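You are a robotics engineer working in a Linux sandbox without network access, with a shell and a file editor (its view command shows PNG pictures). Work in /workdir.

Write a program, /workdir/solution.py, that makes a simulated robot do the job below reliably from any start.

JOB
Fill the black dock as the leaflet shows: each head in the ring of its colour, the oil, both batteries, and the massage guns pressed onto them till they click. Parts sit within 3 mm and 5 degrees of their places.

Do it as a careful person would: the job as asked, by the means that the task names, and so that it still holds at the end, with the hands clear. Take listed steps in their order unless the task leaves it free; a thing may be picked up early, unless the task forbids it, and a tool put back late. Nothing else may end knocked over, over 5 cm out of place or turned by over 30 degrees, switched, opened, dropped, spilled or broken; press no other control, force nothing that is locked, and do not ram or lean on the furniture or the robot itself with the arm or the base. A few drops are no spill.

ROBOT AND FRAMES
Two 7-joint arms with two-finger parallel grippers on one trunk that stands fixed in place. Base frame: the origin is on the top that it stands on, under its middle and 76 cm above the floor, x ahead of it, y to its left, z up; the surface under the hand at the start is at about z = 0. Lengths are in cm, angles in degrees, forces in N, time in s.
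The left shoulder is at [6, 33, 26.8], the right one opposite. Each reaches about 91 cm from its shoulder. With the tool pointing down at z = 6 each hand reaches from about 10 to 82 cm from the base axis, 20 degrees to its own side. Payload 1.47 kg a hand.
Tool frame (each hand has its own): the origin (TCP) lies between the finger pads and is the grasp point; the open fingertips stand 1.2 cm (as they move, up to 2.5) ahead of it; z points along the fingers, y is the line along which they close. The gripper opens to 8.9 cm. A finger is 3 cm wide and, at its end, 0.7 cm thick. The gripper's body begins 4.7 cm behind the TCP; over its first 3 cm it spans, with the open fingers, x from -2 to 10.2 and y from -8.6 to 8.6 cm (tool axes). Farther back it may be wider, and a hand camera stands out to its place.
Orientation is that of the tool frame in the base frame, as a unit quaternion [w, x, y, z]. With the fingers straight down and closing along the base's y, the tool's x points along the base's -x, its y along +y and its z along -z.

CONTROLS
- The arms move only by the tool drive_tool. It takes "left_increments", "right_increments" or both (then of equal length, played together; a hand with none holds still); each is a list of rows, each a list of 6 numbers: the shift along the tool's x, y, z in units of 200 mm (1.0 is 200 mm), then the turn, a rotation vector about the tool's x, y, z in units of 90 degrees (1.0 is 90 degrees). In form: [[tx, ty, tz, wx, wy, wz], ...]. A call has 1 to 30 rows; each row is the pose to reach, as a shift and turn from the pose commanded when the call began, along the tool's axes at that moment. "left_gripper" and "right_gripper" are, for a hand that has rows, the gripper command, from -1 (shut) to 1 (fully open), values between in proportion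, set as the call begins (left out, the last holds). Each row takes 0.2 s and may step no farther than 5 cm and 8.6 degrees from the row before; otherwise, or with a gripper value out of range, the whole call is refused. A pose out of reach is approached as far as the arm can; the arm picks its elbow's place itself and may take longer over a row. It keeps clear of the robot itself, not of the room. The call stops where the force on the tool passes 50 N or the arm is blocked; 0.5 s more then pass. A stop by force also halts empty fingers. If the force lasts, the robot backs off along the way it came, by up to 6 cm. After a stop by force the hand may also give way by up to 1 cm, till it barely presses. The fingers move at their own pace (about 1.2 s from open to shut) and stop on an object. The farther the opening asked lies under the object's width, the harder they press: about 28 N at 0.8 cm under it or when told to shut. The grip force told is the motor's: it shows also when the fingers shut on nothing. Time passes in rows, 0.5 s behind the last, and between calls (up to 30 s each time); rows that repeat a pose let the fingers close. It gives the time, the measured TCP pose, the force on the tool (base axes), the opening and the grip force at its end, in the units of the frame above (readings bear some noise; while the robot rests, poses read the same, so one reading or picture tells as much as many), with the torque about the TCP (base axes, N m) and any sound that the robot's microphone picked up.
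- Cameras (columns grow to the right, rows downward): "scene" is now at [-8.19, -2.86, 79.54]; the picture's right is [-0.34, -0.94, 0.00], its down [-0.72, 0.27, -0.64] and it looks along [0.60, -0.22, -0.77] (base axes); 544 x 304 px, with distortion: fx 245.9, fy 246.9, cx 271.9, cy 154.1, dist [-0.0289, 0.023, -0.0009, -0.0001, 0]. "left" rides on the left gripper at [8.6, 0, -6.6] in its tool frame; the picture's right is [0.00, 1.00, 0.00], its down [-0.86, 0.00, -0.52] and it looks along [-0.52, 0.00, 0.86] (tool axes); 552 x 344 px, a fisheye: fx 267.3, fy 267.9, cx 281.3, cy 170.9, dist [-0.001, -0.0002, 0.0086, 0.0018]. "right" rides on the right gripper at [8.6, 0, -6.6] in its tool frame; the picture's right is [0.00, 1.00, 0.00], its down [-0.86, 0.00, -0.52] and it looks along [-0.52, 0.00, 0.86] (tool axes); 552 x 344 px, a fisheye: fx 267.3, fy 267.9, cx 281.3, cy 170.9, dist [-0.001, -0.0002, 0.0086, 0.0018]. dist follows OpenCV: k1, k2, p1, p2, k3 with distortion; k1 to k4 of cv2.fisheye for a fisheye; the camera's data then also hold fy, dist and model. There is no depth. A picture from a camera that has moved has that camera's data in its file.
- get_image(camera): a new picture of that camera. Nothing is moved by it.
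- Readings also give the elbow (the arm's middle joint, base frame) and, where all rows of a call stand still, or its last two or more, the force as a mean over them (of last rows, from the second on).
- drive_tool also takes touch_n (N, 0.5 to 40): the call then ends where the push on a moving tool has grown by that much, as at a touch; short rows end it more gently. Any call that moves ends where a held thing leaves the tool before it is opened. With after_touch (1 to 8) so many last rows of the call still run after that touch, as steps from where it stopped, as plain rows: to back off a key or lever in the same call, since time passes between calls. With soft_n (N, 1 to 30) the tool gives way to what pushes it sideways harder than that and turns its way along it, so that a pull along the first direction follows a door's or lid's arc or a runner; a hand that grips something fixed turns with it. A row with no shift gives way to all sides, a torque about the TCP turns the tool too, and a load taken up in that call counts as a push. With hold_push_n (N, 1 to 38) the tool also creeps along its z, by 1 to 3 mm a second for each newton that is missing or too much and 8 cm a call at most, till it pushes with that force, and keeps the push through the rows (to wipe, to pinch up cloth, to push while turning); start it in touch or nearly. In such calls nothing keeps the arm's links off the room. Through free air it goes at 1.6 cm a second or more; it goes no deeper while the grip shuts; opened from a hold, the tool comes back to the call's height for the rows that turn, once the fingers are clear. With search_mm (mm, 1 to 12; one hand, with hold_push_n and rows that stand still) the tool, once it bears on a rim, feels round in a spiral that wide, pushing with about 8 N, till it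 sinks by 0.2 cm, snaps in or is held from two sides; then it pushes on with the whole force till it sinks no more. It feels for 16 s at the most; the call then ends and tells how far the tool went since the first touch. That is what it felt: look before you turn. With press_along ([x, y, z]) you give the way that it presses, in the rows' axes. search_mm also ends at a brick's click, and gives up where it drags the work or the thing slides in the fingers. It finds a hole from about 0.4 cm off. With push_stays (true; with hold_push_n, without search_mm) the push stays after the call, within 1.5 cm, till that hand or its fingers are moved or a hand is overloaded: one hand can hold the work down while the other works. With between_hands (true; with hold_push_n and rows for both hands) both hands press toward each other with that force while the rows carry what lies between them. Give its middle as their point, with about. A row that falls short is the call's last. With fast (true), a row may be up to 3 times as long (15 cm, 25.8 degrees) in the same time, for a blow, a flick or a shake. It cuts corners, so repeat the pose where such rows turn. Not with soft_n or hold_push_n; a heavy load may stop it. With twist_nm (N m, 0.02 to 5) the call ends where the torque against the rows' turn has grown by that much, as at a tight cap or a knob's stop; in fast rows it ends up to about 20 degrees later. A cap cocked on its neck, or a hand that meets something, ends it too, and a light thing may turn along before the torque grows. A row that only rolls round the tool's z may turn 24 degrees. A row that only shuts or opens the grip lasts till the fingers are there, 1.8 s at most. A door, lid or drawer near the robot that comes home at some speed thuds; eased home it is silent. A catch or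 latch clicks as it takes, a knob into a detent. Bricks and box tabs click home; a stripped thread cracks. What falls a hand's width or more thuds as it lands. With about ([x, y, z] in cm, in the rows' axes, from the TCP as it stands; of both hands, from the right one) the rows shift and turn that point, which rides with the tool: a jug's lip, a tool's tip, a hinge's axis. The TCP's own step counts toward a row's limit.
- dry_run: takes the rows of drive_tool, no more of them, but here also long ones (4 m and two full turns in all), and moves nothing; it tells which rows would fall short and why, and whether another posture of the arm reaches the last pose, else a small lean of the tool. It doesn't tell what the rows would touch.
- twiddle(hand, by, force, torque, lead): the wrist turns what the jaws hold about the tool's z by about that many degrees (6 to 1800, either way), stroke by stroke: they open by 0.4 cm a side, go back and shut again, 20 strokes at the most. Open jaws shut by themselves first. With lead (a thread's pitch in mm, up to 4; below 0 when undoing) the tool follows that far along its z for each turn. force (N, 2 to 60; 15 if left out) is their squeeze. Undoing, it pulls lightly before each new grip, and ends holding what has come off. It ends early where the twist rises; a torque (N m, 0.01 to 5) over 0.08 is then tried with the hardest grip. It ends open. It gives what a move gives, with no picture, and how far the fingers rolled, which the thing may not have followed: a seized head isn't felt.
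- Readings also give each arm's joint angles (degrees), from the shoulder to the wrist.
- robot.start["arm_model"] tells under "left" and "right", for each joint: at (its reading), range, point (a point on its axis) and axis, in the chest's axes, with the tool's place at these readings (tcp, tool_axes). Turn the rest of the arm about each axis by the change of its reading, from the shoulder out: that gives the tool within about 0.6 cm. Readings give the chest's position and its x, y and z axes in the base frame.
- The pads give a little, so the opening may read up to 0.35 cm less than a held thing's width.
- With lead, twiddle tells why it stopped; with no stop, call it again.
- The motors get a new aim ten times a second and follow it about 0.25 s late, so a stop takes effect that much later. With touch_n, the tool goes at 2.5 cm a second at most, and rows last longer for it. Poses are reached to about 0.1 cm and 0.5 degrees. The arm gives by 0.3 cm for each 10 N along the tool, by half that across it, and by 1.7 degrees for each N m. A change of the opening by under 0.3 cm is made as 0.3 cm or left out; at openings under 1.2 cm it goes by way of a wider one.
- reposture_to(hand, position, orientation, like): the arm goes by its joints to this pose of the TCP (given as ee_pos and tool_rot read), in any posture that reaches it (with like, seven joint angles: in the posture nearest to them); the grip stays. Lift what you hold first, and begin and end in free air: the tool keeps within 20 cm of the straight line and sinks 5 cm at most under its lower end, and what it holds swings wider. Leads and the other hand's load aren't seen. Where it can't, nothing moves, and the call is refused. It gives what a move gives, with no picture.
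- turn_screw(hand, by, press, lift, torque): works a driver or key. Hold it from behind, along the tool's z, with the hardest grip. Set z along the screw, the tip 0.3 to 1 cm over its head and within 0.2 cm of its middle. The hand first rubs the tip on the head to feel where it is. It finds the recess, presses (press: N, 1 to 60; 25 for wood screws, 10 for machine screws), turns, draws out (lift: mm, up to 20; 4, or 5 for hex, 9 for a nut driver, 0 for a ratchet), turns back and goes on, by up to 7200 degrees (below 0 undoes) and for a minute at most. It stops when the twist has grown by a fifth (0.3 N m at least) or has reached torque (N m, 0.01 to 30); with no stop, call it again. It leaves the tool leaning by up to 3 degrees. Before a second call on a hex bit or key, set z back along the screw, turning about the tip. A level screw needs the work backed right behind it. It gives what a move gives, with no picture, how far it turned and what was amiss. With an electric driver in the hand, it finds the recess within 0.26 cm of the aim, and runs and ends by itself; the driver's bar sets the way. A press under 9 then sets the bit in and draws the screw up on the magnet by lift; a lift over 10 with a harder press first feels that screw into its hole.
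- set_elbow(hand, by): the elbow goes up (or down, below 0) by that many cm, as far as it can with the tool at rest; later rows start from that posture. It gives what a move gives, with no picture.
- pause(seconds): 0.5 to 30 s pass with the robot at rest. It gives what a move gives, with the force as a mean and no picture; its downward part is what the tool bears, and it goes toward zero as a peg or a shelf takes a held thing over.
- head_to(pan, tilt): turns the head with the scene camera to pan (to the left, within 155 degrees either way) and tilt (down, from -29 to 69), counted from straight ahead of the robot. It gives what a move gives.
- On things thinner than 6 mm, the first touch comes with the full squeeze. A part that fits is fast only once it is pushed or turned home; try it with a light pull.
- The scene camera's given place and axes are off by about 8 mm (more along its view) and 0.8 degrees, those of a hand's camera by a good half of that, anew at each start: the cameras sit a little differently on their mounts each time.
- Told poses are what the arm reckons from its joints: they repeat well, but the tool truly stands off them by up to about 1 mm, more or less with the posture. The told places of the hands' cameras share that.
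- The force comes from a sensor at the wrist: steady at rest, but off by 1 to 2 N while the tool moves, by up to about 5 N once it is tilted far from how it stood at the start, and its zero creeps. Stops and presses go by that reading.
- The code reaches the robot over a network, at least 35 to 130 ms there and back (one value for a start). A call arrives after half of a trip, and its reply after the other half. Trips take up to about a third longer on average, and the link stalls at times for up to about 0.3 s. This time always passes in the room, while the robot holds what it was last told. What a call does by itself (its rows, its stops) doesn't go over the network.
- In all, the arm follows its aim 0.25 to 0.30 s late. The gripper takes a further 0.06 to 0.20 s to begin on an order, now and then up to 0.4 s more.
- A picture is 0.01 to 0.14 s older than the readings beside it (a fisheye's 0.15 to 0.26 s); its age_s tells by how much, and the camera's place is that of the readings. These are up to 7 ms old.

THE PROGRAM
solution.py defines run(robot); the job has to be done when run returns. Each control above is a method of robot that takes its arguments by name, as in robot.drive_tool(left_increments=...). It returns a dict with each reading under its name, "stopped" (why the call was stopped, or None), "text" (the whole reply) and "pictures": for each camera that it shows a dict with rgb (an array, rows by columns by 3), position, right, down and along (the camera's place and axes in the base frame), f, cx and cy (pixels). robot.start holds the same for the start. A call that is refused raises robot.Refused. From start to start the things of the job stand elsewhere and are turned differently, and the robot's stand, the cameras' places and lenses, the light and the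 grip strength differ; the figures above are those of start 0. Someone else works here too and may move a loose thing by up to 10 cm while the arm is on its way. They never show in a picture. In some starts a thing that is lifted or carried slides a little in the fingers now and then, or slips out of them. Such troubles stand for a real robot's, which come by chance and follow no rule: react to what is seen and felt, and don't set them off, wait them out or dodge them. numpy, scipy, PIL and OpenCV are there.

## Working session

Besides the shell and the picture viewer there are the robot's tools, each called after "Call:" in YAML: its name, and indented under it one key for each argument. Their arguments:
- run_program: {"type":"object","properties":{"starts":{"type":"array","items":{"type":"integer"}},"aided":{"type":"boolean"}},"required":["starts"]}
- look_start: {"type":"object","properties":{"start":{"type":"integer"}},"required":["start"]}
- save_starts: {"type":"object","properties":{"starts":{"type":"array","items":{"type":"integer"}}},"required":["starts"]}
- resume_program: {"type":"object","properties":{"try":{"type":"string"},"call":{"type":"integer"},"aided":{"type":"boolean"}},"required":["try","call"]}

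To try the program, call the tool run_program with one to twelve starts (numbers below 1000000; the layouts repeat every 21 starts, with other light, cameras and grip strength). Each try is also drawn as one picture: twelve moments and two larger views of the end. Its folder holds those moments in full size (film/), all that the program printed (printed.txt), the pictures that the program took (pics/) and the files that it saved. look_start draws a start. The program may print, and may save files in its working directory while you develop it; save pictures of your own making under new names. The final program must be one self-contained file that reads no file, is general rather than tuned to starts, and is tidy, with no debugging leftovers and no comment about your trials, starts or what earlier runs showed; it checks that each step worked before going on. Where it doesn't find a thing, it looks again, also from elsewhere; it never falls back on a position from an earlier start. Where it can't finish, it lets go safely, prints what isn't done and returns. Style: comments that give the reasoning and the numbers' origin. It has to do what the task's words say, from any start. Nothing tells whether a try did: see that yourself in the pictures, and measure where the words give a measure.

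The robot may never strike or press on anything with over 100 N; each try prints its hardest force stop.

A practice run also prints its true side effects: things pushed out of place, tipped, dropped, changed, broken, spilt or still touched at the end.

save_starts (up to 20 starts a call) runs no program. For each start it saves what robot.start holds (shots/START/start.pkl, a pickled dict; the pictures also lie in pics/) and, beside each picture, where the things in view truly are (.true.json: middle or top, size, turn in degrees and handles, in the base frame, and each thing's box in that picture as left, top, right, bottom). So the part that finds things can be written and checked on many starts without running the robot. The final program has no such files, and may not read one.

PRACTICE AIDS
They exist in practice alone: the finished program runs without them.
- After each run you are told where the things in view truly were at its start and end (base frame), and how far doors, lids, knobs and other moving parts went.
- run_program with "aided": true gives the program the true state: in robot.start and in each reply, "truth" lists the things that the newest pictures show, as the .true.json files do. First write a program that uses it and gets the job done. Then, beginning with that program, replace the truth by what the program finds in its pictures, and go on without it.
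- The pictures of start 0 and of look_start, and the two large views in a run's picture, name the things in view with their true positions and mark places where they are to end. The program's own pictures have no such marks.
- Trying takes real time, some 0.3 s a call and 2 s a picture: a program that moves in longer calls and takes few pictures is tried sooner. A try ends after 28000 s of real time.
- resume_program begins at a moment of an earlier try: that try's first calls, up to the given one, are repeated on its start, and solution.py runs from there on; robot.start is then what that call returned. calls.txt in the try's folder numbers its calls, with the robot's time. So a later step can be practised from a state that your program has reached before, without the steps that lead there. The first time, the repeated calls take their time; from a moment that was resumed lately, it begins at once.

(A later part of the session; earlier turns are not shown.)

```bash
cd /workdir; cat src/e_world.py src/f_plan.py
```

```text
# ---------------------------------------------------------------------------------------------
# What is where.
# ---------------------------------------------------------------------------------------------

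FURNISHINGS = ('dock', 'leaflet', 'tray')
CELL = 2                # the table is mapped in squares of this size
CELLS = np.stack(np.meshgrid(np.arange(14, 71, CELL), np.arange(-96, 61, CELL), 0.0), -1)[:, :, 0]
CLUTTER_HEIGHT = 17     # the tallest other thing on the table is a storage box of 16 cm


def as_it_rests(thing, rise=1e-3):
    return tumbled(thing) if thing.tilt > 0.5 else sliding(thing, rise)


def misfit(part, place):
    """How far a part is from a place, in cm at its middle and in degrees; like turns are alike."""
    relative, period = inverse(place) @ part.pose, part.shape.period
    twist = abs(wrap(heading(relative[:3, 0]), period)) if period else 0
    return np.linalg.norm(part.centre - apply(place, part.shape.centre)), max(part.tilt, twist)


class World:
    def __init__(self):
        # In the order of the search: the oil's white cap would pass for the cushion, and a
        # battery's teal for a gun's band. Trays show best once what stands in them is known.
        self.everything = [Thing(kind, np.eye(4)) for kind in (
            'dock', 'leaflet', 'oil', 'battery', 'battery', 'gun', 'gun', 'ball', 'flat', 'bullet',
            'fork', 'wedge', 'cushion', 'tray', 'tray')]
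        self.dock, self.leaflet = self.everything[:2]
        self.things = []                    # those whose place is known
        self.hunches = []                   # spots where a lost thing may have been seen
        self.cluttered = np.zeros((0, 3))   # the cells that other things take up

    @property
    def lost(self):
        return [thing for thing in self.everything if thing not in self.things]

    @property
    def loose_parts(self):
        return [thing for thing in self.things
                if thing.kind not in FURNISHINGS and thing not in self.dock.riders]

    @property
    def clutter(self):
        """Points of all else that is in the way, but for where a known thing has come to be."""
        cells = self.cluttered
        if len(cells):
            cells = cells[self.footprints.query(cells)[0] > 6]
        # A leaflet that has not been made out may be any of them.
        heights = np.where((cells[:, :1] > TABLE[0][0]) & (self.leaflet in self.lost),
                           self.leaflet.shape.height, CLUTTER_HEIGHT)
        return np.vstack([cells + Z * heights * share for share in np.linspace(0.05, 1, 11)])

    @property
    def footprints(self):
        points = np.vstack([thing.points[::4] for thing in self.things] + [np.zeros(3)])
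        return cKDTree(points * (1, 1, 0))

    def place(self, index):
        return self.dock.pose @ PLACES[index][1]

    def occupant(self, index):
        return next((part for part in self.dock.riders if part.kind == PLACES[index][0]
                     and misfit(part, self.place(index))[0] < 2), None)

    def add(self, thing, docked=False):
        self.things = self.things + [thing] + thing.riders
        if docked:
            self.dock.riders = self.dock.riders + [thing]
        # A gun hides its battery, but could not sit at that height without it.
        if docked and thing.kind == 'gun':
            for battery in self.lost:
                if battery.kind == 'battery' and not self.battery_under(thing):
                    battery.pose = shifted(thing.pose, -Z * BATTERY_SHOULDER)
                    self.add(battery, docked)

    def battery_under(self, gun):
        return next((part for part in self.dock.riders if part.kind == 'battery'
                     and gap(part.pose, gun.pose)[0] < BATTERY_SHOULDER + 1), None)

    def seated(self, part, witnesses=2):
        """Is it in a place of its own, within the job's 0.3 cm and 5 degrees, as far as shows?

        A single view is unsure along its line of sight, and only tells a part that sits on a rim.
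        """
        most_shift, most_angle = (0.4, 5) if witnesses > 1 else (1, 10)
        misfits = [misfit(part, self.dock.pose @ place)
                   for kind, place in PLACES if kind == part.kind]
        return self.dock in self.things and any(shift < most_shift and angle < most_angle
                                                for shift, angle in misfits)

    def lose(self, thing):
        self.things = [other for other in self.things if other not in [thing] + thing.riders]
        self.dock.riders = [rider for rider in self.dock.riders if rider is not thing]

    def possible(self, thing):
        """Does the thing keep out of the table and of the others?"""
        points = apply(thing.pose, thing.shape.marks[0])
        if thing.kind in FURNISHINGS:
            overlap = np.mean(floor_under(points, self.things) > 0)
            return abs(thing.pose[2, 3]) < 1.5 and overlap < 0.05
        return points[:, 2].min() > -0.5 and all(
            np.mean(other.distance(points) < -0.1) < 0.1
            for other in self.things if other.kind not in FURNISHINGS)

    def ground(self):
        """Sets things exactly on what they rest on, which pins them in a single view."""
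        for thing in sorted(self.things, key=lambda thing: thing.kind not in FURNISHINGS):
            corners, part = apply(thing.pose, thing.shape.corners), thing.kind not in FURNISHINGS
            rise = (floor_under(corners, self.things * part) - corners[:, 2]).max()
            if not part or abs(rise) < 0.6:
                thing.move_to(shifted(thing.pose, Z * rise))

    def trials(self, thing, rests, views, unexplained):
        """Fits the thing at its likeliest poses. Yields those that can be, with their scores."""
        shape, part = thing.shape, thing.kind not in FURNISHINGS
        first_round = rests[0] is shape.rests[0]
        poses = np.vstack([guesses(shape, rest, unexplained, self.things * part) for rest in rests])
        if part and first_round and self.dock in self.things:
            poses = np.vstack([poses, [self.place(index) for index in range(len(PLACES))]])
        # What a standing thing stands on may not be known yet, so it may rise by a tray's floor.
        starts = [polish(as_it_rests(Thing(thing.kind, start), 0.4), unexplained)
                  for start in likeliest(shape, poses, unexplained, 12, 0.12)]
        starts = likeliest(shape, np.reshape(starts, (-1, 4, 4)), unexplained, 5, 0.3)
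        # It may also still be where it was last seen, with too much of it hidden for its colours.
        for start in [thing.pose] * first_round + starts:
            thing.move_to(start)
            scene = self.things + thing.riders
            fit([as_it_rests(thing, 0.4)], views, scene, (10, 6, 4, 3, 2))
            score, witnesses = judge(thing, views, scene, 0.2 if thing.riders else 0.4)
            if witnesses >= min(2, len(views)) and self.possible(thing):
                yield score, thing.pose

    def search(self, views, target, things):
        """Looks for lost things in views of a target. Far from it, the proof must be stronger."""
        floors = ('slate', 'tray')      # these stay in the picture, as parts may lie on them
        off_parts = [view.without(view.blockers + self.things, floors) for view in views]
        for thing in things:
            if thing in self.things + self.dock.riders:     # those are found with the dock
                continue
            unexplained = off_parts
            if thing.kind in FURNISHINGS:
                unexplained = [view.without(self.things) for view in off_parts]
            last_seen, last_centre, score, best = thing.pose, thing.centre, 0, None
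            for rests in (thing.shape.rests[:1], thing.shape.rests[1:]):
                if rests and score < CERTAIN + 0.1:
                    trials = self.trials(thing, rests, views, unexplained)
                    score, best = max([(score, best), *trials], key=lambda trial: trial[0])
            if score > LIKELY:
                thing.move_to(best)
                if score > CERTAIN or np.linalg.norm((thing.centre - target)[:2]) < 18:
                    thing.false_alarms += np.linalg.norm(thing.centre - last_centre) < 0.5
                    self.add(thing, self.seated(thing))
                    off_parts = [view.without([thing] + thing.riders, floors) for view in off_parts]
                    continue
                self.hunches.append(thing.centre)
            thing.move_to(last_seen)
        self.ground()

    def check(self, views, target):
        """Fits anew what stands round a target, and tells whether all of it is still there."""
        known = self.things
        hidden = [self.battery_under(part) for part in self.dock.riders if part.kind == 'gun']
        for thing in known:
            if (thing not in self.things or thing in hidden + [self.leaflet]
                    or np.linalg.norm((thing.centre - target)[:2]) > 18):
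                continue
            before, docked = thing.pose, thing in self.dock.riders
            if docked:
                belief = Belief(thing, (0.1, 0.1, 0.1), (0.3, 0.3, 3))
            else:
                leeway = 0.3 if thing.tilt > 0.5 else 1e-3
                belief = Belief(thing, (0.5, 0.5, leeway), (12 * leeway, 12 * leeway, 5))
            fit([belief], views, self.things)
            score, witnesses = judge(thing, views, self.things)
            wrong = score < LIKELY or (docked and not self.seated(thing, witnesses))
            if docked or wrong or not witnesses:
                thing.move_to(before)
            # One view no longer counts against a thing that has been doubted twice for nothing.
            if wrong and witnesses > (thing.false_alarms > 1):
                self.lose(thing)
            elif witnesses > 1 and thing in self.loose_parts and self.seated(thing):
                self.lose(thing)
                self.add(thing, docked=True)
        self.ground()
        return all(thing in self.things for thing in known)

    def aim(self, view):
        """Fits the dock to a view from over a hole, and tells whether it is still there.

        Just a corner of it may show, but that is the one that matters, and the camera's errors
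        are then the same for the hole as for the load.
        """
        belief = Belief(self.dock, (0.1, 0.1, 1e-3), (1e-3, 1e-3, 0.3))
        fit([belief], [view], self.things, (4, 3, 2))
        if judge(self.dock, [view], self.things)[0] < LIKELY and self.dock.false_alarms < 2:
            self.lose(self.dock)
        return self.dock in self.things

    def map_clutter(self, views):
        """Takes all of the table for cluttered that is neither seen bare nor by a known thing."""
        cells = CELLS.reshape(-1, 3)
        bare, seen = np.zeros((2, len(cells)))
        for view in views:
            labels = view.without(view.blockers + self.things).labels_at(cells)
            bare += labels == LABELS.index('wood')
            seen += labels > 0
        cluttered = (bare <= 0.5 * seen) & (self.footprints.query(cells)[0] > 3)
        # Specks are shadows or glare.
        cluttered = cv2.morphologyEx(cluttered.reshape(CELLS.shape[:2]).astype(np.uint8),
                                     cv2.MORPH_OPEN, np.ones((3, 3), np.uint8))
        self.cluttered = CELLS[cluttered > 0]


# ---------------------------------------------------------------------------------------------
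# Planning: how to hold a part so that it can be both taken and put down.
# ---------------------------------------------------------------------------------------------

# Where the pads may meet a part: the height on it, the direction in which they close (0: along
# its y, 90: along its x, None: any) and its width there. The lower grip on a gun, by its handle,
# serves to stand up one that lies; that by the stem, to turn a head that stands on its crown.
STEM = (1.2, None, 1.4)
CONTACTS = {'cushion': [(4.8, None, 3.4), STEM], 'flat': [(4.4, None, 3.8), STEM],
            'wedge': [(5.8, 90, 4.2)], 'fork': [(5.7, 90, 4.35)], 'bullet': [(3.9, None, 2.4)],
            'ball': [(4.8, None, 4.15)], 'oil': [(6.3, None, 3.4)],
            'battery': [(4.4, 0, 4.0), (4.4, 90, 3.4)],
            'gun': [(BARREL_HEIGHT, 90, 5.0), (3.4, 0, 3.9)]}
# Where that point lies on the pads: how far from the fingertips, how far off their middle line,
# and the cost of it. A deep grip leaves a part room to slide; only a pad's corner can reach a
# small part that lies flat.
PAD_SPOTS = [(2.6, 0, 0), (1.9, 0, 10), (1.2, 0, 30), (0.7, 0, 80),
             (0.8, 0.8, 120), (0.8, -0.8, 120), (0.45, 1, 170), (0.45, -1, 170)]
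SLACK = 1.4         # the fingers open this much wider than the part
STANDOFF = 7.0      # the empty hand comes and goes along its fingers, from this far back
LIFT = 4.0          # a held part rises clear of holes and pegs, which are 2 cm deep
MOST_LEAN = 62      # a hand that leans farther comes too near the table
# A lying gun is taken from above and so goes onto its battery with the hand level.
DOCK_LEANS = {'standing': 47, 'lying': 100}
EASY = 140          # a plan that costs more has a shallow grip, a narrow gap or a steep lean


@functools.lru_cache(None)
def grips(kind):
    """Ways to hold a part: cost, the tool's pose in the part's frame, the width held.

    A gun may roll about its barrel. That shows only by its handle, which the barrel hides unless
    the hand leans so that its camera is lower.
    """
    return [(cost + 40 * (height == BARREL_HEIGHT and lean >= 0) + EASY * (height == STEM[0]),
             pose(Z * height) @ turn(Z, yaw) @ turn(Y, lean) @ DOWN
             @ pose((aside, 0, depth - fingertip(width))), width)
            for height, closing, width in CONTACTS[kind]
            for yaw in (range(0, 360, 15) if closing is None else (closing, closing + 180))
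            for lean in range(-135, 136, 15) for depth, aside, cost in PAD_SPOTS]


def lean_of(tool):
    return angle_between(tool[:3, 2], -Z)


class Station:
    """The hand at a part where it takes it or puts it down, with its ways there and back."""

    def __init__(self, part, where, hold, width, taking):
        self.part, self.where, self.hold, self.width, self.taking = part, where, hold, width, taking
        self.tool = where @ inverse(hold)
        self.opening = min(width + SLACK, FULL_OPENING)

    @property
    def empty_way(self):
        return [self.tool @ pose(-Z * back) for back in np.linspace(0, STANDOFF, 6)]

    @property
    def loaded_way(self):
        return [shifted(self.tool, Z * up) for up in np.linspace(0, LIFT, 3)]

    @property
    def load(self):
        return apply(self.hold, self.part.shape.skin[0])

    def clearance(self, room):
        """The least gap on these ways between things and the hand, or the part that is put down."""
        part = Thing(self.part.kind, self.where)
        sweeps = [(p, gripper_points(self.opening)) for p in self.empty_way]
        sweeps += [(p, gripper_points(self.width)) for p in self.loaded_way]
        if not self.taking:     # all but the part's foot, which goes into a hole
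            points = part.points
            sweeps.append((np.eye(4), points[points[:, 2] > points[:, 2].min() + 2.9]))
        least = np.inf
        for p, points in sweeps:
            if len(points) and least > 0:   # coming down by feel, the hand may all but touch ground
                least = min(least, room.clearance(apply(p, points) + 0.1 * Z))
        # The open hand must also fit round the part itself; one that holds it has shown that.
        if self.taking and least > 0:
            least *= part.distance(apply(self.tool, gripper_points(self.opening))).min() > 0.25
        return max(least, 0)

    def crowding(self, room):
        """A cost for narrow gaps. It is endless for one within the error of seeing."""
        clearance = self.clearance(room.others)
        return 60 * max(1 - clearance, 0) if clearance > 0.12 else np.inf

    def route(self, arm, room, start=None):
        """The way here, and the pose and posture in which the hand leaves; or None."""
        if self.taking:
            onward = self.empty_way[::-1] + self.loaded_way
            route = arm.route(onward, room.whole, self.opening, None, start)
        else:
            onward = self.loaded_way[::-1] + self.empty_way
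            route = arm.route(onward, room.others, self.width, self.load, start)
        return route and (route[0], (onward[-1], route[1]))


Rooms = collections.namedtuple('Rooms', 'whole others')     # with and without the part at hand
# Poses for a part, each with a cost, and how far the hand may lean there.
Goals = collections.namedtuple('Goals', 'poses costs most_lean')


def cheapest(bounds, work_out, most_cost):
    """Yields (cost, station) by rising cost, given a lower bound for each cost.

    work_out gives the true pair for an index. That takes time, so it is put off till it matters.
    """
    queue = [(bound, i, None) for i, bound in enumerate(bounds) if bound < most_cost]
    heapq.heapify(queue)
    while queue:
        cost, i, station = heapq.heappop(queue)
        if station:
            yield cost, station
        else:
            cost, station = work_out(i)
            if cost < most_cost:
                heapq.heappush(queue, (cost, i, station))


def goal_costs(arm, hold, goals):
    tools = np.reshape(goals.poses, (-1, 4, 4)) @ inverse(hold)
    return np.where(-tools[:, 2, 2] > np.cos(np.radians(goals.most_lean)),
                    goals.costs + arm.strain(tools), np.inf)


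def put_stations(arm, part, hold, width, goals, room):
    costs = goal_costs(arm, hold, goals)

    def work_out(i):
        station = Station(part, goals.poses[i], hold, width, taking=False)
        return costs[i] + station.crowding(room), station

    return cheapest(costs, work_out, np.inf)


def way_to_put(arm, part, hold, width, goals, room, start=None):
    """The station at which to put a held part at one of the goals, and the way there."""
    for _, station in itertools.islice(put_stations(arm, part, hold, width, goals, room), 12):
        route = station.route(arm, room, start)
        if route:
            return station, route[0]
    return None


def way_to_take(arm, part, goals, room, failed, most_cost):
    """The station at which to take a part so that it can be put at one of the goals, and the way.

    failed: tool poses at which taking has gone wrong.
    """
    options = []
    for cost, grip, width in grips(part.kind):
        tool = part.pose @ grip
        if (lean_of(tool) < MOST_LEAN and abs(tool[2, 1]) < 0.45
                and not any(np.less(gap(tool, bad), (0.5, 10)).all() for bad in failed)):
            options.append((cost + arm.strain(tool)[0], inverse(grip), width))

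    def work_out(i):
        cost, hold, width = options[i]
        station = Station(part, part.pose, hold, width, taking=True)
        cost += station.crowding(room)
        if cost < most_cost:
            cost += next(put_stations(arm, part, hold, width, goals, room), [np.inf])[0]
        return cost, station

    bounds = [cost + goal_costs(arm, hold, goals).min(initial=np.inf) for cost, hold, _ in options]
    for _, station in itertools.islice(cheapest(bounds, work_out, most_cost), 60):
        route = station.route(arm, room)
        if route and way_to_put(arm, part, station.hold, station.width, goals, room, route[1]):
            return station, route[0]
    return None


def turns_of(where, period):
    """A pose, and its turns about the upright by which the part is as well placed."""
    return [pose(where[:3, 3]) @ turn(Z, yaw) @ pose(axes=where[:3, :3])
            for yaw in range(0, 360, period or 15)]


def free_spots(part, rests, dock, room, wanted):
    """Goals on the bare table, with room round them and the dock near, but off the wanted parts.

    They lie within easy reach of the right arm, as only that one gets to all of the dock.
    """
    shape, shoulder = part.shape, SHOULDERS['right']
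    cells = CELLS[::2, ::2].reshape(-1, 3)
    reach = np.linalg.norm((cells - shoulder)[:, :2], axis=1)
    cells = cells[(reach > 38) & (reach < 60) & (cells[:, 0] > 30) & (cells[:, 1] < 16)]
    space = np.min([room.others.tree.query(cells + Z * height)[0] for height in (1, 8, 15)], axis=0)
    to_part, to_dock, *to_wanted = (np.linalg.norm((cells - thing.centre)[:, :2], axis=1)
                                    for thing in [part, dock] + wanted)
    # The spot where the part is now has been found wanting.
    cost = (np.interp(to_part, (4, 8, 108), (60, 0, 50)) + to_dock / 2
            + 6 * np.maximum(11 - space, 0)
            + sum(15 * np.maximum(19 - distance, 0) for distance in to_wanted))
    poses, costs = [], []
    for rest, i in itertools.product(rests, [i for i in np.argsort(cost) if space[i] > 4][:8]):
        foot = apply(rest, shape.centre) * (1, 1, 0) + Z * apply(rest, shape.corners)[:, 2].min()
        for spot in turns_of(pose(cells[i]), 30):
            goal = spot @ pose(-foot) @ rest
            # To stand up a part that lies, the hand leans toward its top. The arm does that best
            # across its own direction, and it needs room there.
            top = goal[:3, 2] * (1, 1, 0)
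            hand = cells[i] + np.outer((6, 10, 14), top + Z)
            if abs(top @ unit(cells[i] - shoulder * (1, 1, 0))) < 0.27:
                poses.append(goal)
                costs.append(cost[i] + 30 * max(7 - room.others.tree.query(hand)[0].min(), 0))
    return Goals(poses, costs, MOST_LEAN)
```

```bash
cd /workdir; cat src/g_job.py
```

```text
# ---------------------------------------------------------------------------------------------
# The job. Each step is chosen afresh from what is known to be where, so that after any upset
# (a thing moved, a part slipped) the robot only has to look again and carry on.
# ---------------------------------------------------------------------------------------------

CAMERA = np.array([8.6, 0, -6.6])   # a hand's camera in the tool frame
CAMERA_PITCH = 31.1                 # it looks this far inward from the fingers' direction
OVER_ALL_PARTS = 19                 # a gun in the dock reaches up to 17.4 cm
# Views from high up, as target and pitch: they need no knowledge of what stands on the table.
OVERVIEWS = {'dock': [((56, -25, 0), 5), ((56, -5, 0), 0), ((54, -45, 0), 5)],
             'leaflet': [((32, -12, 5), 40), ((34, -25, 5), 32), ((36, 0, 5), 30)]}
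# Three close views cover some 36 cm of the table; these spots cover it all, the middle first.
SEARCH_SPOTS = [(60, -50, 3), (60, 4, 3), (58, -23, 3), (58, -76, 3), (58, 30, 3),
                (40, -48, 3), (40, 16, 3), (42, -16, 3), (36, -76, 3)]
PATIENCE = 30                       # steps spent on one place before it is given up
TOUCH = 4                           # N; twice the error of the force's reading in motion
HARDEST_PRESS = 45                  # N; no push fit needs more, and the arm stops at 50


def viewpoint(target, distance, bearing, pitch, yaw, up=0):
    """The tool pose whose camera looks at a target from that bearing, so far off straight down.

    up: by how many degrees the target is to lie over the picture's middle.
    """
    return (pose(target) @ turn(Z, bearing) @ turn(Y, pitch) @ pose(Z * distance)
            @ turn(Z, yaw - bearing) @ turn(Y, CAMERA_PITCH - up) @ DOWN @ pose(-CAMERA))


class Job:
    def __init__(self, robot):
        readings = dict(robot.start)
        self.right, self.left = Arm(robot, 'right', readings), Arm(robot, 'left', readings)
        self.arm = self.right               # the one at work; the other waits at its home
        self.upsets = (Setback, robot.Refused)
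        self.world = World()
        self.views = []                     # all that were taken in searching
        self.missing = []                   # what a whole search has not turned up
        self.clicked = set()                # the places whose guns were heard to click
        self.steps = collections.Counter()  # spent on each place
        self.misses = 0                     # how often the load has failed to go down or to show
        self.was_lying = False              # whether the load lay when it was taken
        self.set_down = set()               # the parts that have been put somewhere before
        self.failed = []                    # tool poses at which taking has gone wrong
        self.upsets_in_a_row = 0
        self.inspected = False

    # Getting about

    def other(self, arm):
        return self.left if arm is self.right else self.right

    def use(self, arm):
        if arm is not self.arm:
            self.go_home()
            self.arm = arm
        if not arm.calibrated:
            self.calibrate()

    def rooms(self, arm, part=None, without=None):
        points = np.vstack([self.world.clutter, self.other(arm).bulk_at_home])
        things = [thing for thing in self.world.things if thing is not without]
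        others = [thing for thing in things if thing is not part]
        return Rooms(Room(things, points), Room(others, points))

    def go_to_any(self, goals, lowest=0):
        """Goes to the first of the goals at which hand and load are clear and over that height."""
        arm, room = self.arm, self.rooms(self.arm).whole
        arm.raise_elbow()
        load = apply(arm.hold, arm.load.shape.skin[0]) if arm.load else np.zeros((0, 3))
        for goal in itertools.compress(goals, np.isfinite(arm.strain(goals))):
            points = apply(goal, np.vstack([gripper_points(arm.opening), load]))
            if points[:, 2].min() > lowest and room.clearance(points) > 1.5:
                route = arm.route([goal], room, arm.opening, load)
                if route:
                    arm.go(route[0])
                    return True
        return False

    def go_home(self):
        with contextlib.suppress(*self.upsets):
            self.go_to_any([self.arm.home])
        self.arm.unfold()

    def recover(self):
        """Backs away from whatever the hand is at, and notes whether it still has its load."""
        arm = self.arm
        arm.call('pause', seconds=1.5)      # emptied fingers take that long to shut
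        if arm.slipped or self.upsets_in_a_row > 3:     # a new grip may do where this one fails
            self.let_go()
        if arm.tool[2, 3] < OVER_ALL_PARTS + LIFT:
            away = Z * LIFT if arm.load else -arm.tool[:3, 2] * STANDOFF
            arm.drive(glide(arm.tool, shifted(arm.tool, away)))
        if not arm.load:
            arm.set_fingers(FULL_OPENING)
        if self.upsets_in_a_row > 1:        # the arm may have got into a bad posture
            self.go_home()

    # Looking

    def look(self):
        """A picture, once the arm has come to rest. Measures how a load sits in the fingers."""
        arm = self.arm
        arm.call('pause', seconds=0.5)
        view = View(arm.call('get_image', camera=arm.side)['pictures'][arm.side], arm)
        arm.check_grip()
        if arm.load and not measure_hold(view, self.world.things):
            self.misses += 1
        return view

    def views_of(self, target):
        """Pictures of a spot from both sides and from above; later ones from other directions."""
        outward = heading(target - SHOULDERS[self.arm.side])
        twist = (0, 20, -20)[len(self.views) // 20 % 3]
        up = 16 if self.arm.load else 0     # a load hides the picture's lower half
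        views = []
        for side, pitch in ((-80, 27), (0, 8), (80, 27)):
            # Turning the hand along calibrates best. Far out it must point outward instead, and
            # farther still it must keep to the near side.
            if self.go_to_any([viewpoint(target, distance, outward + twist + side * round_by, pitch,
                                         outward + 180 + side * along, up)
                               for round_by, along in ((1, 1), (1, 0.5), (1, 0), (1.6, 0))
                               for distance in (28, 31, 35, 40)], OVER_ALL_PARTS):
                views.append(self.look())
        self.views += views
        return views

    def glance(self, target):
        """Checks by one picture that all is as believed round a target. Tells whether it is."""
        return self.world.check([self.look()], target)

    def get_bearings(self):
        """Finds the dock, and the leaflet that the arms have to keep clear of."""
        world = self.world
        for thing in (world.dock, world.leaflet):
            for target, pitch in OVERVIEWS[thing.kind]:
                if thing in world.lost and self.go_to_any([viewpoint(target, 44, 0, pitch, 180)]):
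                    self.views.append(self.look())
                    world.search(self.views[-1:], target, [thing])
        if world.dock in world.lost:
            raise Setback('the dock is not to be seen')

    def calibrate(self):
        """Finds from views of the dock how the camera truly sits on the hand."""
        arm, world, dock = self.arm, self.world, self.world.dock
        if dock in world.lost:
            self.get_bearings()
        # The first camera has to place the dock as well; the second finds it placed.
        leeway = 2 if arm is self.right else 0.05
        views = self.views_of(dock.centre)
        calibrate_roughly(arm, views, dock, leeway)
        fit([Belief(dock, (leeway, leeway, 1e-3), (1e-3, 1e-3, 7 * leeway))], views, world.things,
            (6, 4, 3, 2), arm)
        scores = [judge(dock, [view], world.things)[0] for view in views]
        arm.calibrated = min(scores, default=0) > LIKELY
        if not arm.calibrated:
            arm.mount = np.eye(4)
            world.lose(dock)
            self.go_home()
            self.arm = self.right
            raise Setback('the views of the dock disagree')

    @property
    def lost(self):
        return [thing for thing in self.world.lost
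                if thing not in (self.arm.load, self.world.leaflet)]

    def survey(self):
        """Seeks what is lost: where it was last seen or may have been glimpsed, then all over."""
        world, visited = self.world, []
        spots = [thing.centre for thing in self.lost] + SEARCH_SPOTS
        while spots and self.lost:
            spot = np.array([*(world.hunches or spots).pop(0)[:2], 3])
            if on_table(spot[None])[0] and all(np.linalg.norm(spot - seen) > 8 for seen in visited):
                visited.append(spot)
                if not self.arm.load:
                    self.use(self.left if spot[1] > 25 else self.right)
                views = self.views_of(spot)
                # The search comes first, as a thing that is not known may hide one that is.
                if views:
                    world.search(views, spot, self.lost + [world.leaflet])
                    if not world.check(views, spot):
                        world.search(views, spot, self.lost)
        self.missing, world.hunches = self.lost, []
        if not len(world.cluttered):
            world.map_clutter(self.views)

    def inspect(self):
        """Measures all parts in the dock. Those that sit wrong are taken up again."""
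        self.use(self.right)
        self.world.check(self.views_of(self.world.dock.centre), self.world.dock.centre)
        self.inspected = True

    # Handling

    @property
    def undone(self):
        return [index for index, (kind, _) in enumerate(PLACES)
                if not self.world.occupant(index) or (kind == 'gun' and index not in self.clicked)]

    @property
    def open_places(self):
        """Those still to be worked on. A gun needs its battery, which comes two places earlier."""
        undone = self.undone
        return [index for index in undone if self.steps[index] < PATIENCE
                and not (PLACES[index][0] == 'gun' and index - 2 in undone)]

    @property
    def task(self):
        return next(iter(self.open_places), None)

    @property
    def wanted(self):
        """The kind of part that the task needs."""
        return next((PLACES[index][0] for index in self.open_places), None)

    def goals(self, arm, part, how, room):
        if how == 'dock':
            poses = [goal for index in self.open_places
                     if PLACES[index][0] == part.kind and not self.world.occupant(index)
                     for goal in turns_of(self.world.place(index), part.shape.period)]
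            most_lean = DOCK_LEANS['lying' if self.was_lying else 'standing']
            return Goals(poses, [0] * len(poses), most_lean)
        if how == 'stand':
            rests = [np.eye(4)]
        elif how == 'lay':
            rests = [rest @ turn(Z, roll) for rest in part.shape.rests if abs(rest[2, 2]) < 0.5
                     for roll in range(0, 360, part.shape.period or 45)]
        else:
            rests = [pose(axes=(DOWN @ arm.hold)[:3, :3])]
        wanted = [other for other in self.world.loose_parts
                  if other.kind == self.wanted != part.kind]
        return free_spots(part, rests, self.world.dock, room, wanted)

    def ways(self, part):
        """What might be done with a part, the best first.

        A part that cannot go straight to its place is stood on the table to be gripped anew. So
        is one that has missed it twice: it may have rolled between the pads, which does not show.
        If it cannot even be stood up, it is laid down the way in which that is easiest next time.
        """
        may_dock = part.kind == self.wanted and self.misses < 2
        return ['dock'] * may_dock + ['stand'] + ['lay'] * self.was_lying

    def plan_for(self, part, most_cost, without=None):
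        """The arm, station and way by which to take a part; without: were that thing gone."""
        self.was_lying = bool(part.tilt > 20)
        for how, arm in itertools.product(self.ways(part), (self.right, self.left)):
            if how == 'dock' or most_cost > EASY or part not in self.set_down:
                room = self.rooms(arm, part, without)
                goals = self.goals(arm, part, how, room)
                plan = way_to_take(arm, part, goals, room, self.failed, most_cost)
                if plan:
                    return arm, *plan
        return None

    def plans(self, parts):
        """Tries, the easiest first, to take one of these parts or a neighbour that hems it in."""
        first = parts[0]
        yield self.plan_for(first, EASY)
        self.go_home()                      # the arm's posture may be all that is wrong
        yield self.plan_for(first, EASY)
        gaps = {other: first.distance(other.points).min() for other in self.world.loose_parts}
        neighbours = sorted((other for other in gaps if other is not first and gaps[other] < 8),
                            key=gaps.get)
        for other in neighbours:
            yield self.plan_for(first, EASY, without=other) and self.plan_for(other, EASY)
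        for part in parts + neighbours:
            yield self.plan_for(part, np.inf)

    def fetch(self, kind):
        # Of two like parts a lying one goes first, while it still has the choice of places.
        parts = [part for part in self.world.loose_parts if part.kind == kind]
        parts.sort(key=lambda part: abs(part.centre[1] - SHOULDERS['right'][1]) - 10 * part.tilt)
        self.misses = 0
        for arm, station, path in filter(None, self.plans(parts)):
            # A change of arms takes a while, so the plan is then made anew.
            return self.take(station, path) if arm is self.arm else self.use(arm)
        self.failed = []
        self.world.lose(parts[0])
        raise Setback(f'no way to take the {kind}')

    def take(self, station, path):
        arm, part, world = self.arm, station.part, self.world
        arm.go(path, station.opening)
        if not self.glance(part.centre) or gap(part.pose, station.where)[0] > 0.35:
            return
        station = Station(part, part.pose, station.hold, station.width, taking=True)
        world.lose(part)
        self.failed.append(station.tool)
        arm.move(station.empty_way[-1])
        if arm.feel(station.tool, 1.5 * TOUCH) > 0.4:
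            raise Setback(f'the fingers met something short of the {part.kind}')
        arm.set_fingers(0)
        if abs(arm.opening - station.width) > 0.6:
            arm.set_fingers(station.opening)
            raise Setback(f'the fingers missed the {part.kind}')
        self.failed.pop()
        arm.load, arm.hold, arm.width = part, station.hold, arm.opening
        arm.go(glide(arm.tool, station.loaded_way[-1], step=0.5))
        self.look()

    def put(self):
        """Takes the load to the best goal that it can get to; at worst it is left as it hangs."""
        arm, part, world = self.arm, self.arm.load, self.world
        room = self.rooms(arm)
        for how in self.ways(part) + ['leave']:
            goals = self.goals(arm, part, how, room)
            plan = way_to_put(arm, part, arm.hold, arm.width, goals, room)
            if plan:
                break
        else:
            raise Setback(f'no way to put down the {part.kind}')
        station, path = plan
        in_dock = inverse(world.dock.pose) @ station.where
        arm.go(path)
        view, docking = self.look(), how == 'dock'
        if (world.check([view], station.where[:3, 3]) and (not docking or world.aim(view))
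                and how in self.ways(part) + ['leave']):
            where = world.dock.pose @ in_dock if docking else station.where
            shift, turned = gap(where @ inverse(arm.hold), station.tool)
            if shift < 0.6 and turned < 5:      # otherwise the plan no longer holds
                self.lower(Station(part, where, arm.hold, arm.width, taking=False), docking)

    def lower(self, station, docking):
        """Lowers the load till it bears, lets go and looks at it."""
        arm, part, world = self.arm, station.part, self.world
        arm.move(station.loaded_way[-1])
        # Slow rows keep the touch light. On a hole's rim a part stops 1.7 cm or more short; if it
        # stops deeper in, it has only rubbed on the side. Beside the dock it goes too deep.
        beyond = shifted(station.tool, -HOLE_FLOOR * Z)
        short = arm.feel(beyond, TOUCH, step=0.15) - HOLE_FLOOR
        if docking and short > 1.2:
            arm.feel_for_hole(1.5 * TOUCH)
        elif docking and short > 0.4:
            arm.feel(beyond, 2 * TOUCH, step=0.15)
        if docking and not -0.5 < arm.tool[2, 3] - station.tool[2, 3] < 0.8:
            self.misses += 1
            world.lose(world.dock)
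            raise Setback(f'the {part.kind} did not go into its place')
        arm.set_fingers(station.opening)
        arm.load, part.pose = None, station.where
        world.add(part, docking)
        self.set_down.add(part)
        self.inspected = False
        arm.move(arm.tool @ pose(-Z * STANDOFF))
        self.glance(part.centre)

    def press(self, index):
        """Presses a gun home with the shut fingertips; in a grip it would slide first."""
        arm, world = self.arm, self.world

        def over_gun(height, yaw):
            top = world.place(index) @ pose(Z * SHAPES['gun'].height)
            return top @ pose(Z * (fingertip(0) + height)) @ turn(Z, yaw) @ DOWN

        arm.set_fingers(0)
        # At 0 and 180 degrees the fingertips' long side lies across the barrel.
        for yaw in (0, 180, 30, 210, -30, 150):
            if self.go_to_any([over_gun(4, yaw)]):
                break
        else:
            self.use(self.other(arm))
            raise Setback('no way to press a gun')
        if not self.glance(world.occupant(index).centre):
            return
        arm.move(over_gun(4, yaw))
        unloaded, clicks = arm.reading('wrist_force'), arm.clicks
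        if abs(arm.feel(over_gun(-0.6, yaw), TOUCH, step=0.2) - 0.6) > 0.8:
            world.lose(world.occupant(index))
            raise Setback('a gun is not at its height')
        line = arm.tool[:3, 3]
        for _ in range(20):
            force = arm.reading('wrist_force') - unloaded
            if arm.clicks > clicks or force[2] > HARDEST_PRESS - 2:
                break
            # A step of 0.3 cm adds 4 to 10 N. Across the tool the arm gives 0.015 cm for each N;
            # it bends aside under the push, which would drag the dock if it were not undone.
            step = line - arm.tool[:3, 3] + 0.015 * force
            step[2] = -0.03 * min(10, HARDEST_PRESS - force[2])
            arm.drive([shifted(arm.tool, step)] * 3)
        arm.drive(glide(arm.tool, shifted(arm.tool, Z * 5), step=0.5))
        if arm.clicks > clicks:
            self.clicked.add(index)
        arm.set_fingers(FULL_OPENING)

    def let_go(self):
        """Gives up a load. If the fingers still pinch it, it is first lowered till it bears."""
        arm = self.arm
        if arm.load:
            if arm.opening > 0.5:
                arm.feel(shifted(arm.tool, -arm.tool[2, 3] * Z), TOUCH)
            arm.load.pose, arm.load = arm.tool @ arm.hold, None
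            arm.set_fingers(arm.width + SLACK)

    def step(self):
        """Does the next thing that needs doing. Tells whether there was any."""
        task, world = self.task, self.world
        self.steps[task] += 1
        self.arm.raise_elbow()
        if not self.arm.calibrated:
            self.calibrate()
        elif any(thing not in self.missing for thing in self.lost):
            self.survey()
        elif task is not None and world.dock in self.lost:
            self.steps[task] += PATIENCE // 3
            self.missing = []
        elif self.arm.load:
            self.put()
        elif task is None:
            if self.inspected:
                return False
            self.inspect()
        elif world.occupant(task):
            self.press(task)
        elif any(part.kind == self.wanted for part in world.loose_parts):
            self.fetch(self.wanted)
        else:
            self.steps[task] += PATIENCE // 3
            self.missing = []
        return True

    def work(self):
        self.left.unfold()
        self.right.unfold()
        while self.steps[None] < PATIENCE:
            try:
                if not self.step():
                    break
                self.upsets_in_a_row = 0
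            except self.upsets as upset:
                print(f'Looking again: {upset}')
                self.upsets_in_a_row += 1
                with contextlib.suppress(*self.upsets):
                    self.recover()
        with contextlib.suppress(*self.upsets):
            self.let_go()
        self.go_home()


def run(robot):
    job = Job(robot)
    job.work()
    undone = [PLACES[index][0] for index in job.undone]
    if undone:
        print('Not done: ' + ', '.join(undone))
    else:
        print('The dock is filled and both guns have clicked.')
```

```bash
cd /workdir; grep -c OK /tmp/l3.txt; grep FAIL /tmp/l3.txt; ls tools; cat tools/wrap.py tools/build.sh tools/lg.sh
```

```text
132
FAIL fork seed 7 lay 20 at (57,-17) floor 2.8 tilt 95 3 4s ! ! !
FAIL fork seed 12 lay 11 at (61,-18) floor 2.8 tilt 95 3 4s ! ! !
FAIL fork seed 14 lay 3 at (58,-21) floor 2.8 tilt 95 3 5s ! ! !
FAIL bullet seed 8 lay 15 at (53,-15) floor 2.8 tilt 90 3 23s ! ! !
FAIL bullet seed 15 lay 19 at (70,-35) floor 0.0 tilt 90 3 15s ! ! !
FAIL bullet seed 19 lay 11 at (53,-19) floor 2.8 tilt 90 3 33s ! ! !
FAIL ball seed 15 lay 19 at (70,-34) floor 0.0 tilt 72 3 9s ! ! !
FAIL ball seed 18 lay 19 at (62,-28) floor 2.8 tilt 72 3 16s ! ! !
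FAIL oil seed 12 lay 11 at (49,-32) floor 0.0 tilt 90 3 12s ! ! !
FAIL battery seed 11 lay 3 at (64,-57) floor 0.4 tilt 90 1 2s ba:DOC
FAIL gun seed 10 lay 17 at (45,-19) floor 0.0 tilt 90 3 5s ! ! !
FAIL gun seed 13 lay 19 at (42,-16) floor 0.0 tilt 90 3 127s ! ! !
base.py
build.sh
collect.py
dev.py
e1.py
e2.py
e3.py
ed.py
laid.py
lay.py
lg.sh
meas.py
mont.py
moves.py
pk.py
rect.py
shapefit.py
shapefit2.py
shapes0.py
sim.py
slides.py
t1.py
t_fix.py
t_hold.py
t_hold2.py
t_holds.py
t_lab.py
t_leaf.py
t_lying.py
t_plan.py
t_put.py
t_put2.py
t_put3.py
t_rings.py
t_search.py
topview.py
vis0.py
wrap.py
wrong.py


# ======================= development only =======================
import sys, pickle, time, traceback
np.set_printoptions(precision=2, suppress=True, linewidth=200)
NAME={'massage gun dock':'dock','massage oil bottle':'oil','gun battery':'battery','massage gun':'gun','massage gun dock leaflet':'leaflet'}
def kind_of(n): return NAME.get(n) or ('tray' if n.endswith('parts tray') else n.split()[0] if n.endswith('massage head') else None)
DEV=dict(n=0,calls=0,job=None,t0=time.time(),truth=[])
def log(*a):
    j=DEV['job']; print('[c%d t%.0f r%.0f]'%(DEV['calls'],j.arm.readings['time'] if j else 0,time.time()-DEV['t0']),*a)
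def terr(t,p=None):
    p=t.pose if p is None else p
    c=[u for u in DEV['truth'] if kind_of(u['name'])==t.kind]
    if not c: return ''
    ce=apply(p,t.shape.centre); u=min(c,key=lambda u:np.linalg.norm(np.array(u['centre'])-ce))
    return 'err%s y%.0f t%.0f/%s'%((ce-u['centre']).round(2),wrap(heading(p[:3,0])-u['yaw'],t.shape.period or 1e-9),angle_between(p[:3,2],Z),u.get('tilt'))
_call=Arm.call
def call(self,control,**kw):
    if DEV['calls']>800: raise SystemError('dev cutoff')
    DEV['calls']+=1; q0=self.joints; r=_call(self,control,**kw)
    if control=='get_image': DEV['pic']=r['pictures'][self.side]; DEV['truth']=r.get('truth') or []
    if control=='set_elbow': log('   elbow',q0.round(),self.joints.round())
    if kw.get('search_mm'): log('   SEARCH',r['text'][:420].replace('\n',' '))
    if r.get('stopped') or r.get('heard'): log('  ',control,'STOP',r.get('stopped'),'HEARD',r.get('heard'),'F',self.reading('wrist_force'),'w',self.opening,self.tool[:3,3])
    return r
Arm.call=call
_View=View.__init__
def vinit(self,picture,arm):
    _View(self,picture,arm); DEV['n']+=1; self.n=DEV['n']; w=DEV['job'].world
    pickle.dump(dict(pic=picture,truth=DEV['truth'],side=arm.side,tool=arm.tool,opening=arm.opening,joints=arm.joints,mount=arm.mount,load=arm.load.kind if arm.load else None,hold=arm.hold,
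        things=[(t.kind,t.pose,t in w.dock.riders) for t in w.things],cluttered=w.cluttered,calls=DEV['calls']),open('p_%03d.pkl'%self.n,'wb'))
View.__init__=vinit
_judge=judge
def judge(thing,views,scene,*a):
    s=_judge(thing,views,scene,*a); f=sys._getframe(1).f_code.co_name
    if f=='check': DEV['chk'].append((thing,s,thing.pose))
    elif f!='trials': DEV.setdefault('j',[]).append('%.2f'%s[0])
    else: thing.best=max(getattr(thing,'best',0),s[0])
    return s
_check=World.check
def check(self,views,target):
    DEV['chk']=[]; before={t:t.pose for t in self.things}; ok=_check(self,views,target)
    log(' check',[v.n for v in views],' | '.join('%s%s %.2f/%d d%.2f a%.1f %s'%('LOST ' if t not in self.things else '',t.kind,*s,np.linalg.norm(apply(p,t.shape.centre)-apply(before[t],t.shape.centre)),gap(p,before[t])[1],terr(t,p) if np.linalg.norm((t.centre-target)[:2])<1 or t.kind=='dock' or t not in self.things or len(views)>1 else '') for t,s,p in DEV['chk'] if s[1])); return ok
World.check=check
_search=World.search
def search(self,views,target,things):
    before=list(self.things)
    things=[t for t in things if t not in self.things]
    for t in things: t.best=0
    _search(self,views,target,things)
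    log(' search',[v.n for v in views],np.round(target),'not:',' '.join('%s %.2f'%(t.kind,t.best) for t in things if t not in self.things),'hunches',np.round(self.hunches).tolist())
    for t in self.things:
        if t not in before and t in things: print('      found %s %.2f'%(t.kind,t.best),t.centre,'yaw %.0f tilt %.0f'%(heading(t.pose[:3,0]),t.tilt),terr(t),'RIDER' if t in self.dock.riders else '')
World.search=search
_mh=measure_hold
def measure_hold(view,scene):
    h=view.arm.hold; DEV['j']=[]; ok=_mh(view,scene); a=view.arm; c=a.load.shape.centre
    log(' hold',view.n,a.load.kind,DEV['j'],'d',apply(a.hold,c)-apply(h,c),'rot',np.degrees(spin(a.hold@inverse(h))).round(1),'w%.2f'%a.opening,terr(a.load)); return ok
_feel=Arm.feel
def feel(self,goal,force,**kw):
    r=_feel(self,goal,force,**kw); log(' feel left %.2f'%r,'F',self.reading('wrist_force'),'off',self.tool[:3,3]-goal[:3,3]); return r
Arm.feel=feel
def desc(t): return '%s y%.0f l%.0f'%(t[:3,3].round(1),yaw_and_lean(t)[0],lean_of(t))
def traced(name):
    f=getattr(Job,name)
    def g(self,*a,**k):
        x=''
        if name in('take','lower'): x='%s %s c%.2f'%(a[0].part.kind,desc(a[0].tool),a[0].clearance(self.rooms(self.arm,a[0].part).others))+(' SPOT' if name=='lower' and not a[1] else '')+' q%s'%self.arm.joints.round()
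        if name in('fetch','press'): x=a[0]
        DEV['j']=[]; log(name,self.arm.side[0],x); r=f(self,*a,**k)
        if name=='calibrate': log(' mount',self.arm.mount[:3,3],np.degrees(spin(self.arm.mount)),DEV['j'],terr(self.world.dock))
        return r
    setattr(Job,name,g)
for n_ in 'calibrate get_bearings survey inspect fetch take put lower press recover go_home'.split(): traced(n_)
_drive=Arm.drive
def drive(self,path,opening=None,**o):
    r=_drive(self,path,opening,**o)
    if sys._getframe(1).f_code.co_name=='press': log('   press F',self.reading('wrist_force'),self.tool[:3,3])
    return r
Arm.drive=drive
_init=Job.__init__
def init(self,robot): _init(self,robot); DEV['job']=self
Job.__init__=init
_run=run
def run(robot):
    out=sys.stdout; sys.stdout=open('log.txt','w',buffering=1); DEV.update(n=0,calls=0,t0=time.time())
    try: _run(robot)
    except Exception: traceback.print_exc(file=sys.stdout)
    log('end'); sys.stdout.close(); sys.stdout=out
    L=open('log.txt').read().splitlines(); print('\n'.join([l[:130] for l in L if l.startswith('Looking')][:3]+L[-2:]))
cd /workdir
case "$1" in
final) cat src/[a-z]_*.py > solution.py;;
"") cat src/[a-z]_*.py tools/wrap.py > solution.py;;
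*) cat src/[a-z]_*.py tools/wrap.py tools/$1.py > solution.py;;
esac
python -m py_compile solution.py && python -m pyflakes solution.py 2>/dev/null | head; wc -l solution.py
sed -e 's/drive_tool STOP stopped in row \([0-9]*\).*HEARD/stop r\1/' -e 's/ t[0-9]* r[0-9]*\]/]/' "$1" | grep -v "stop r.* None" | grep -v "\] \(put\|fetch\|recover\) " | cut -c1-${2:-260}
```

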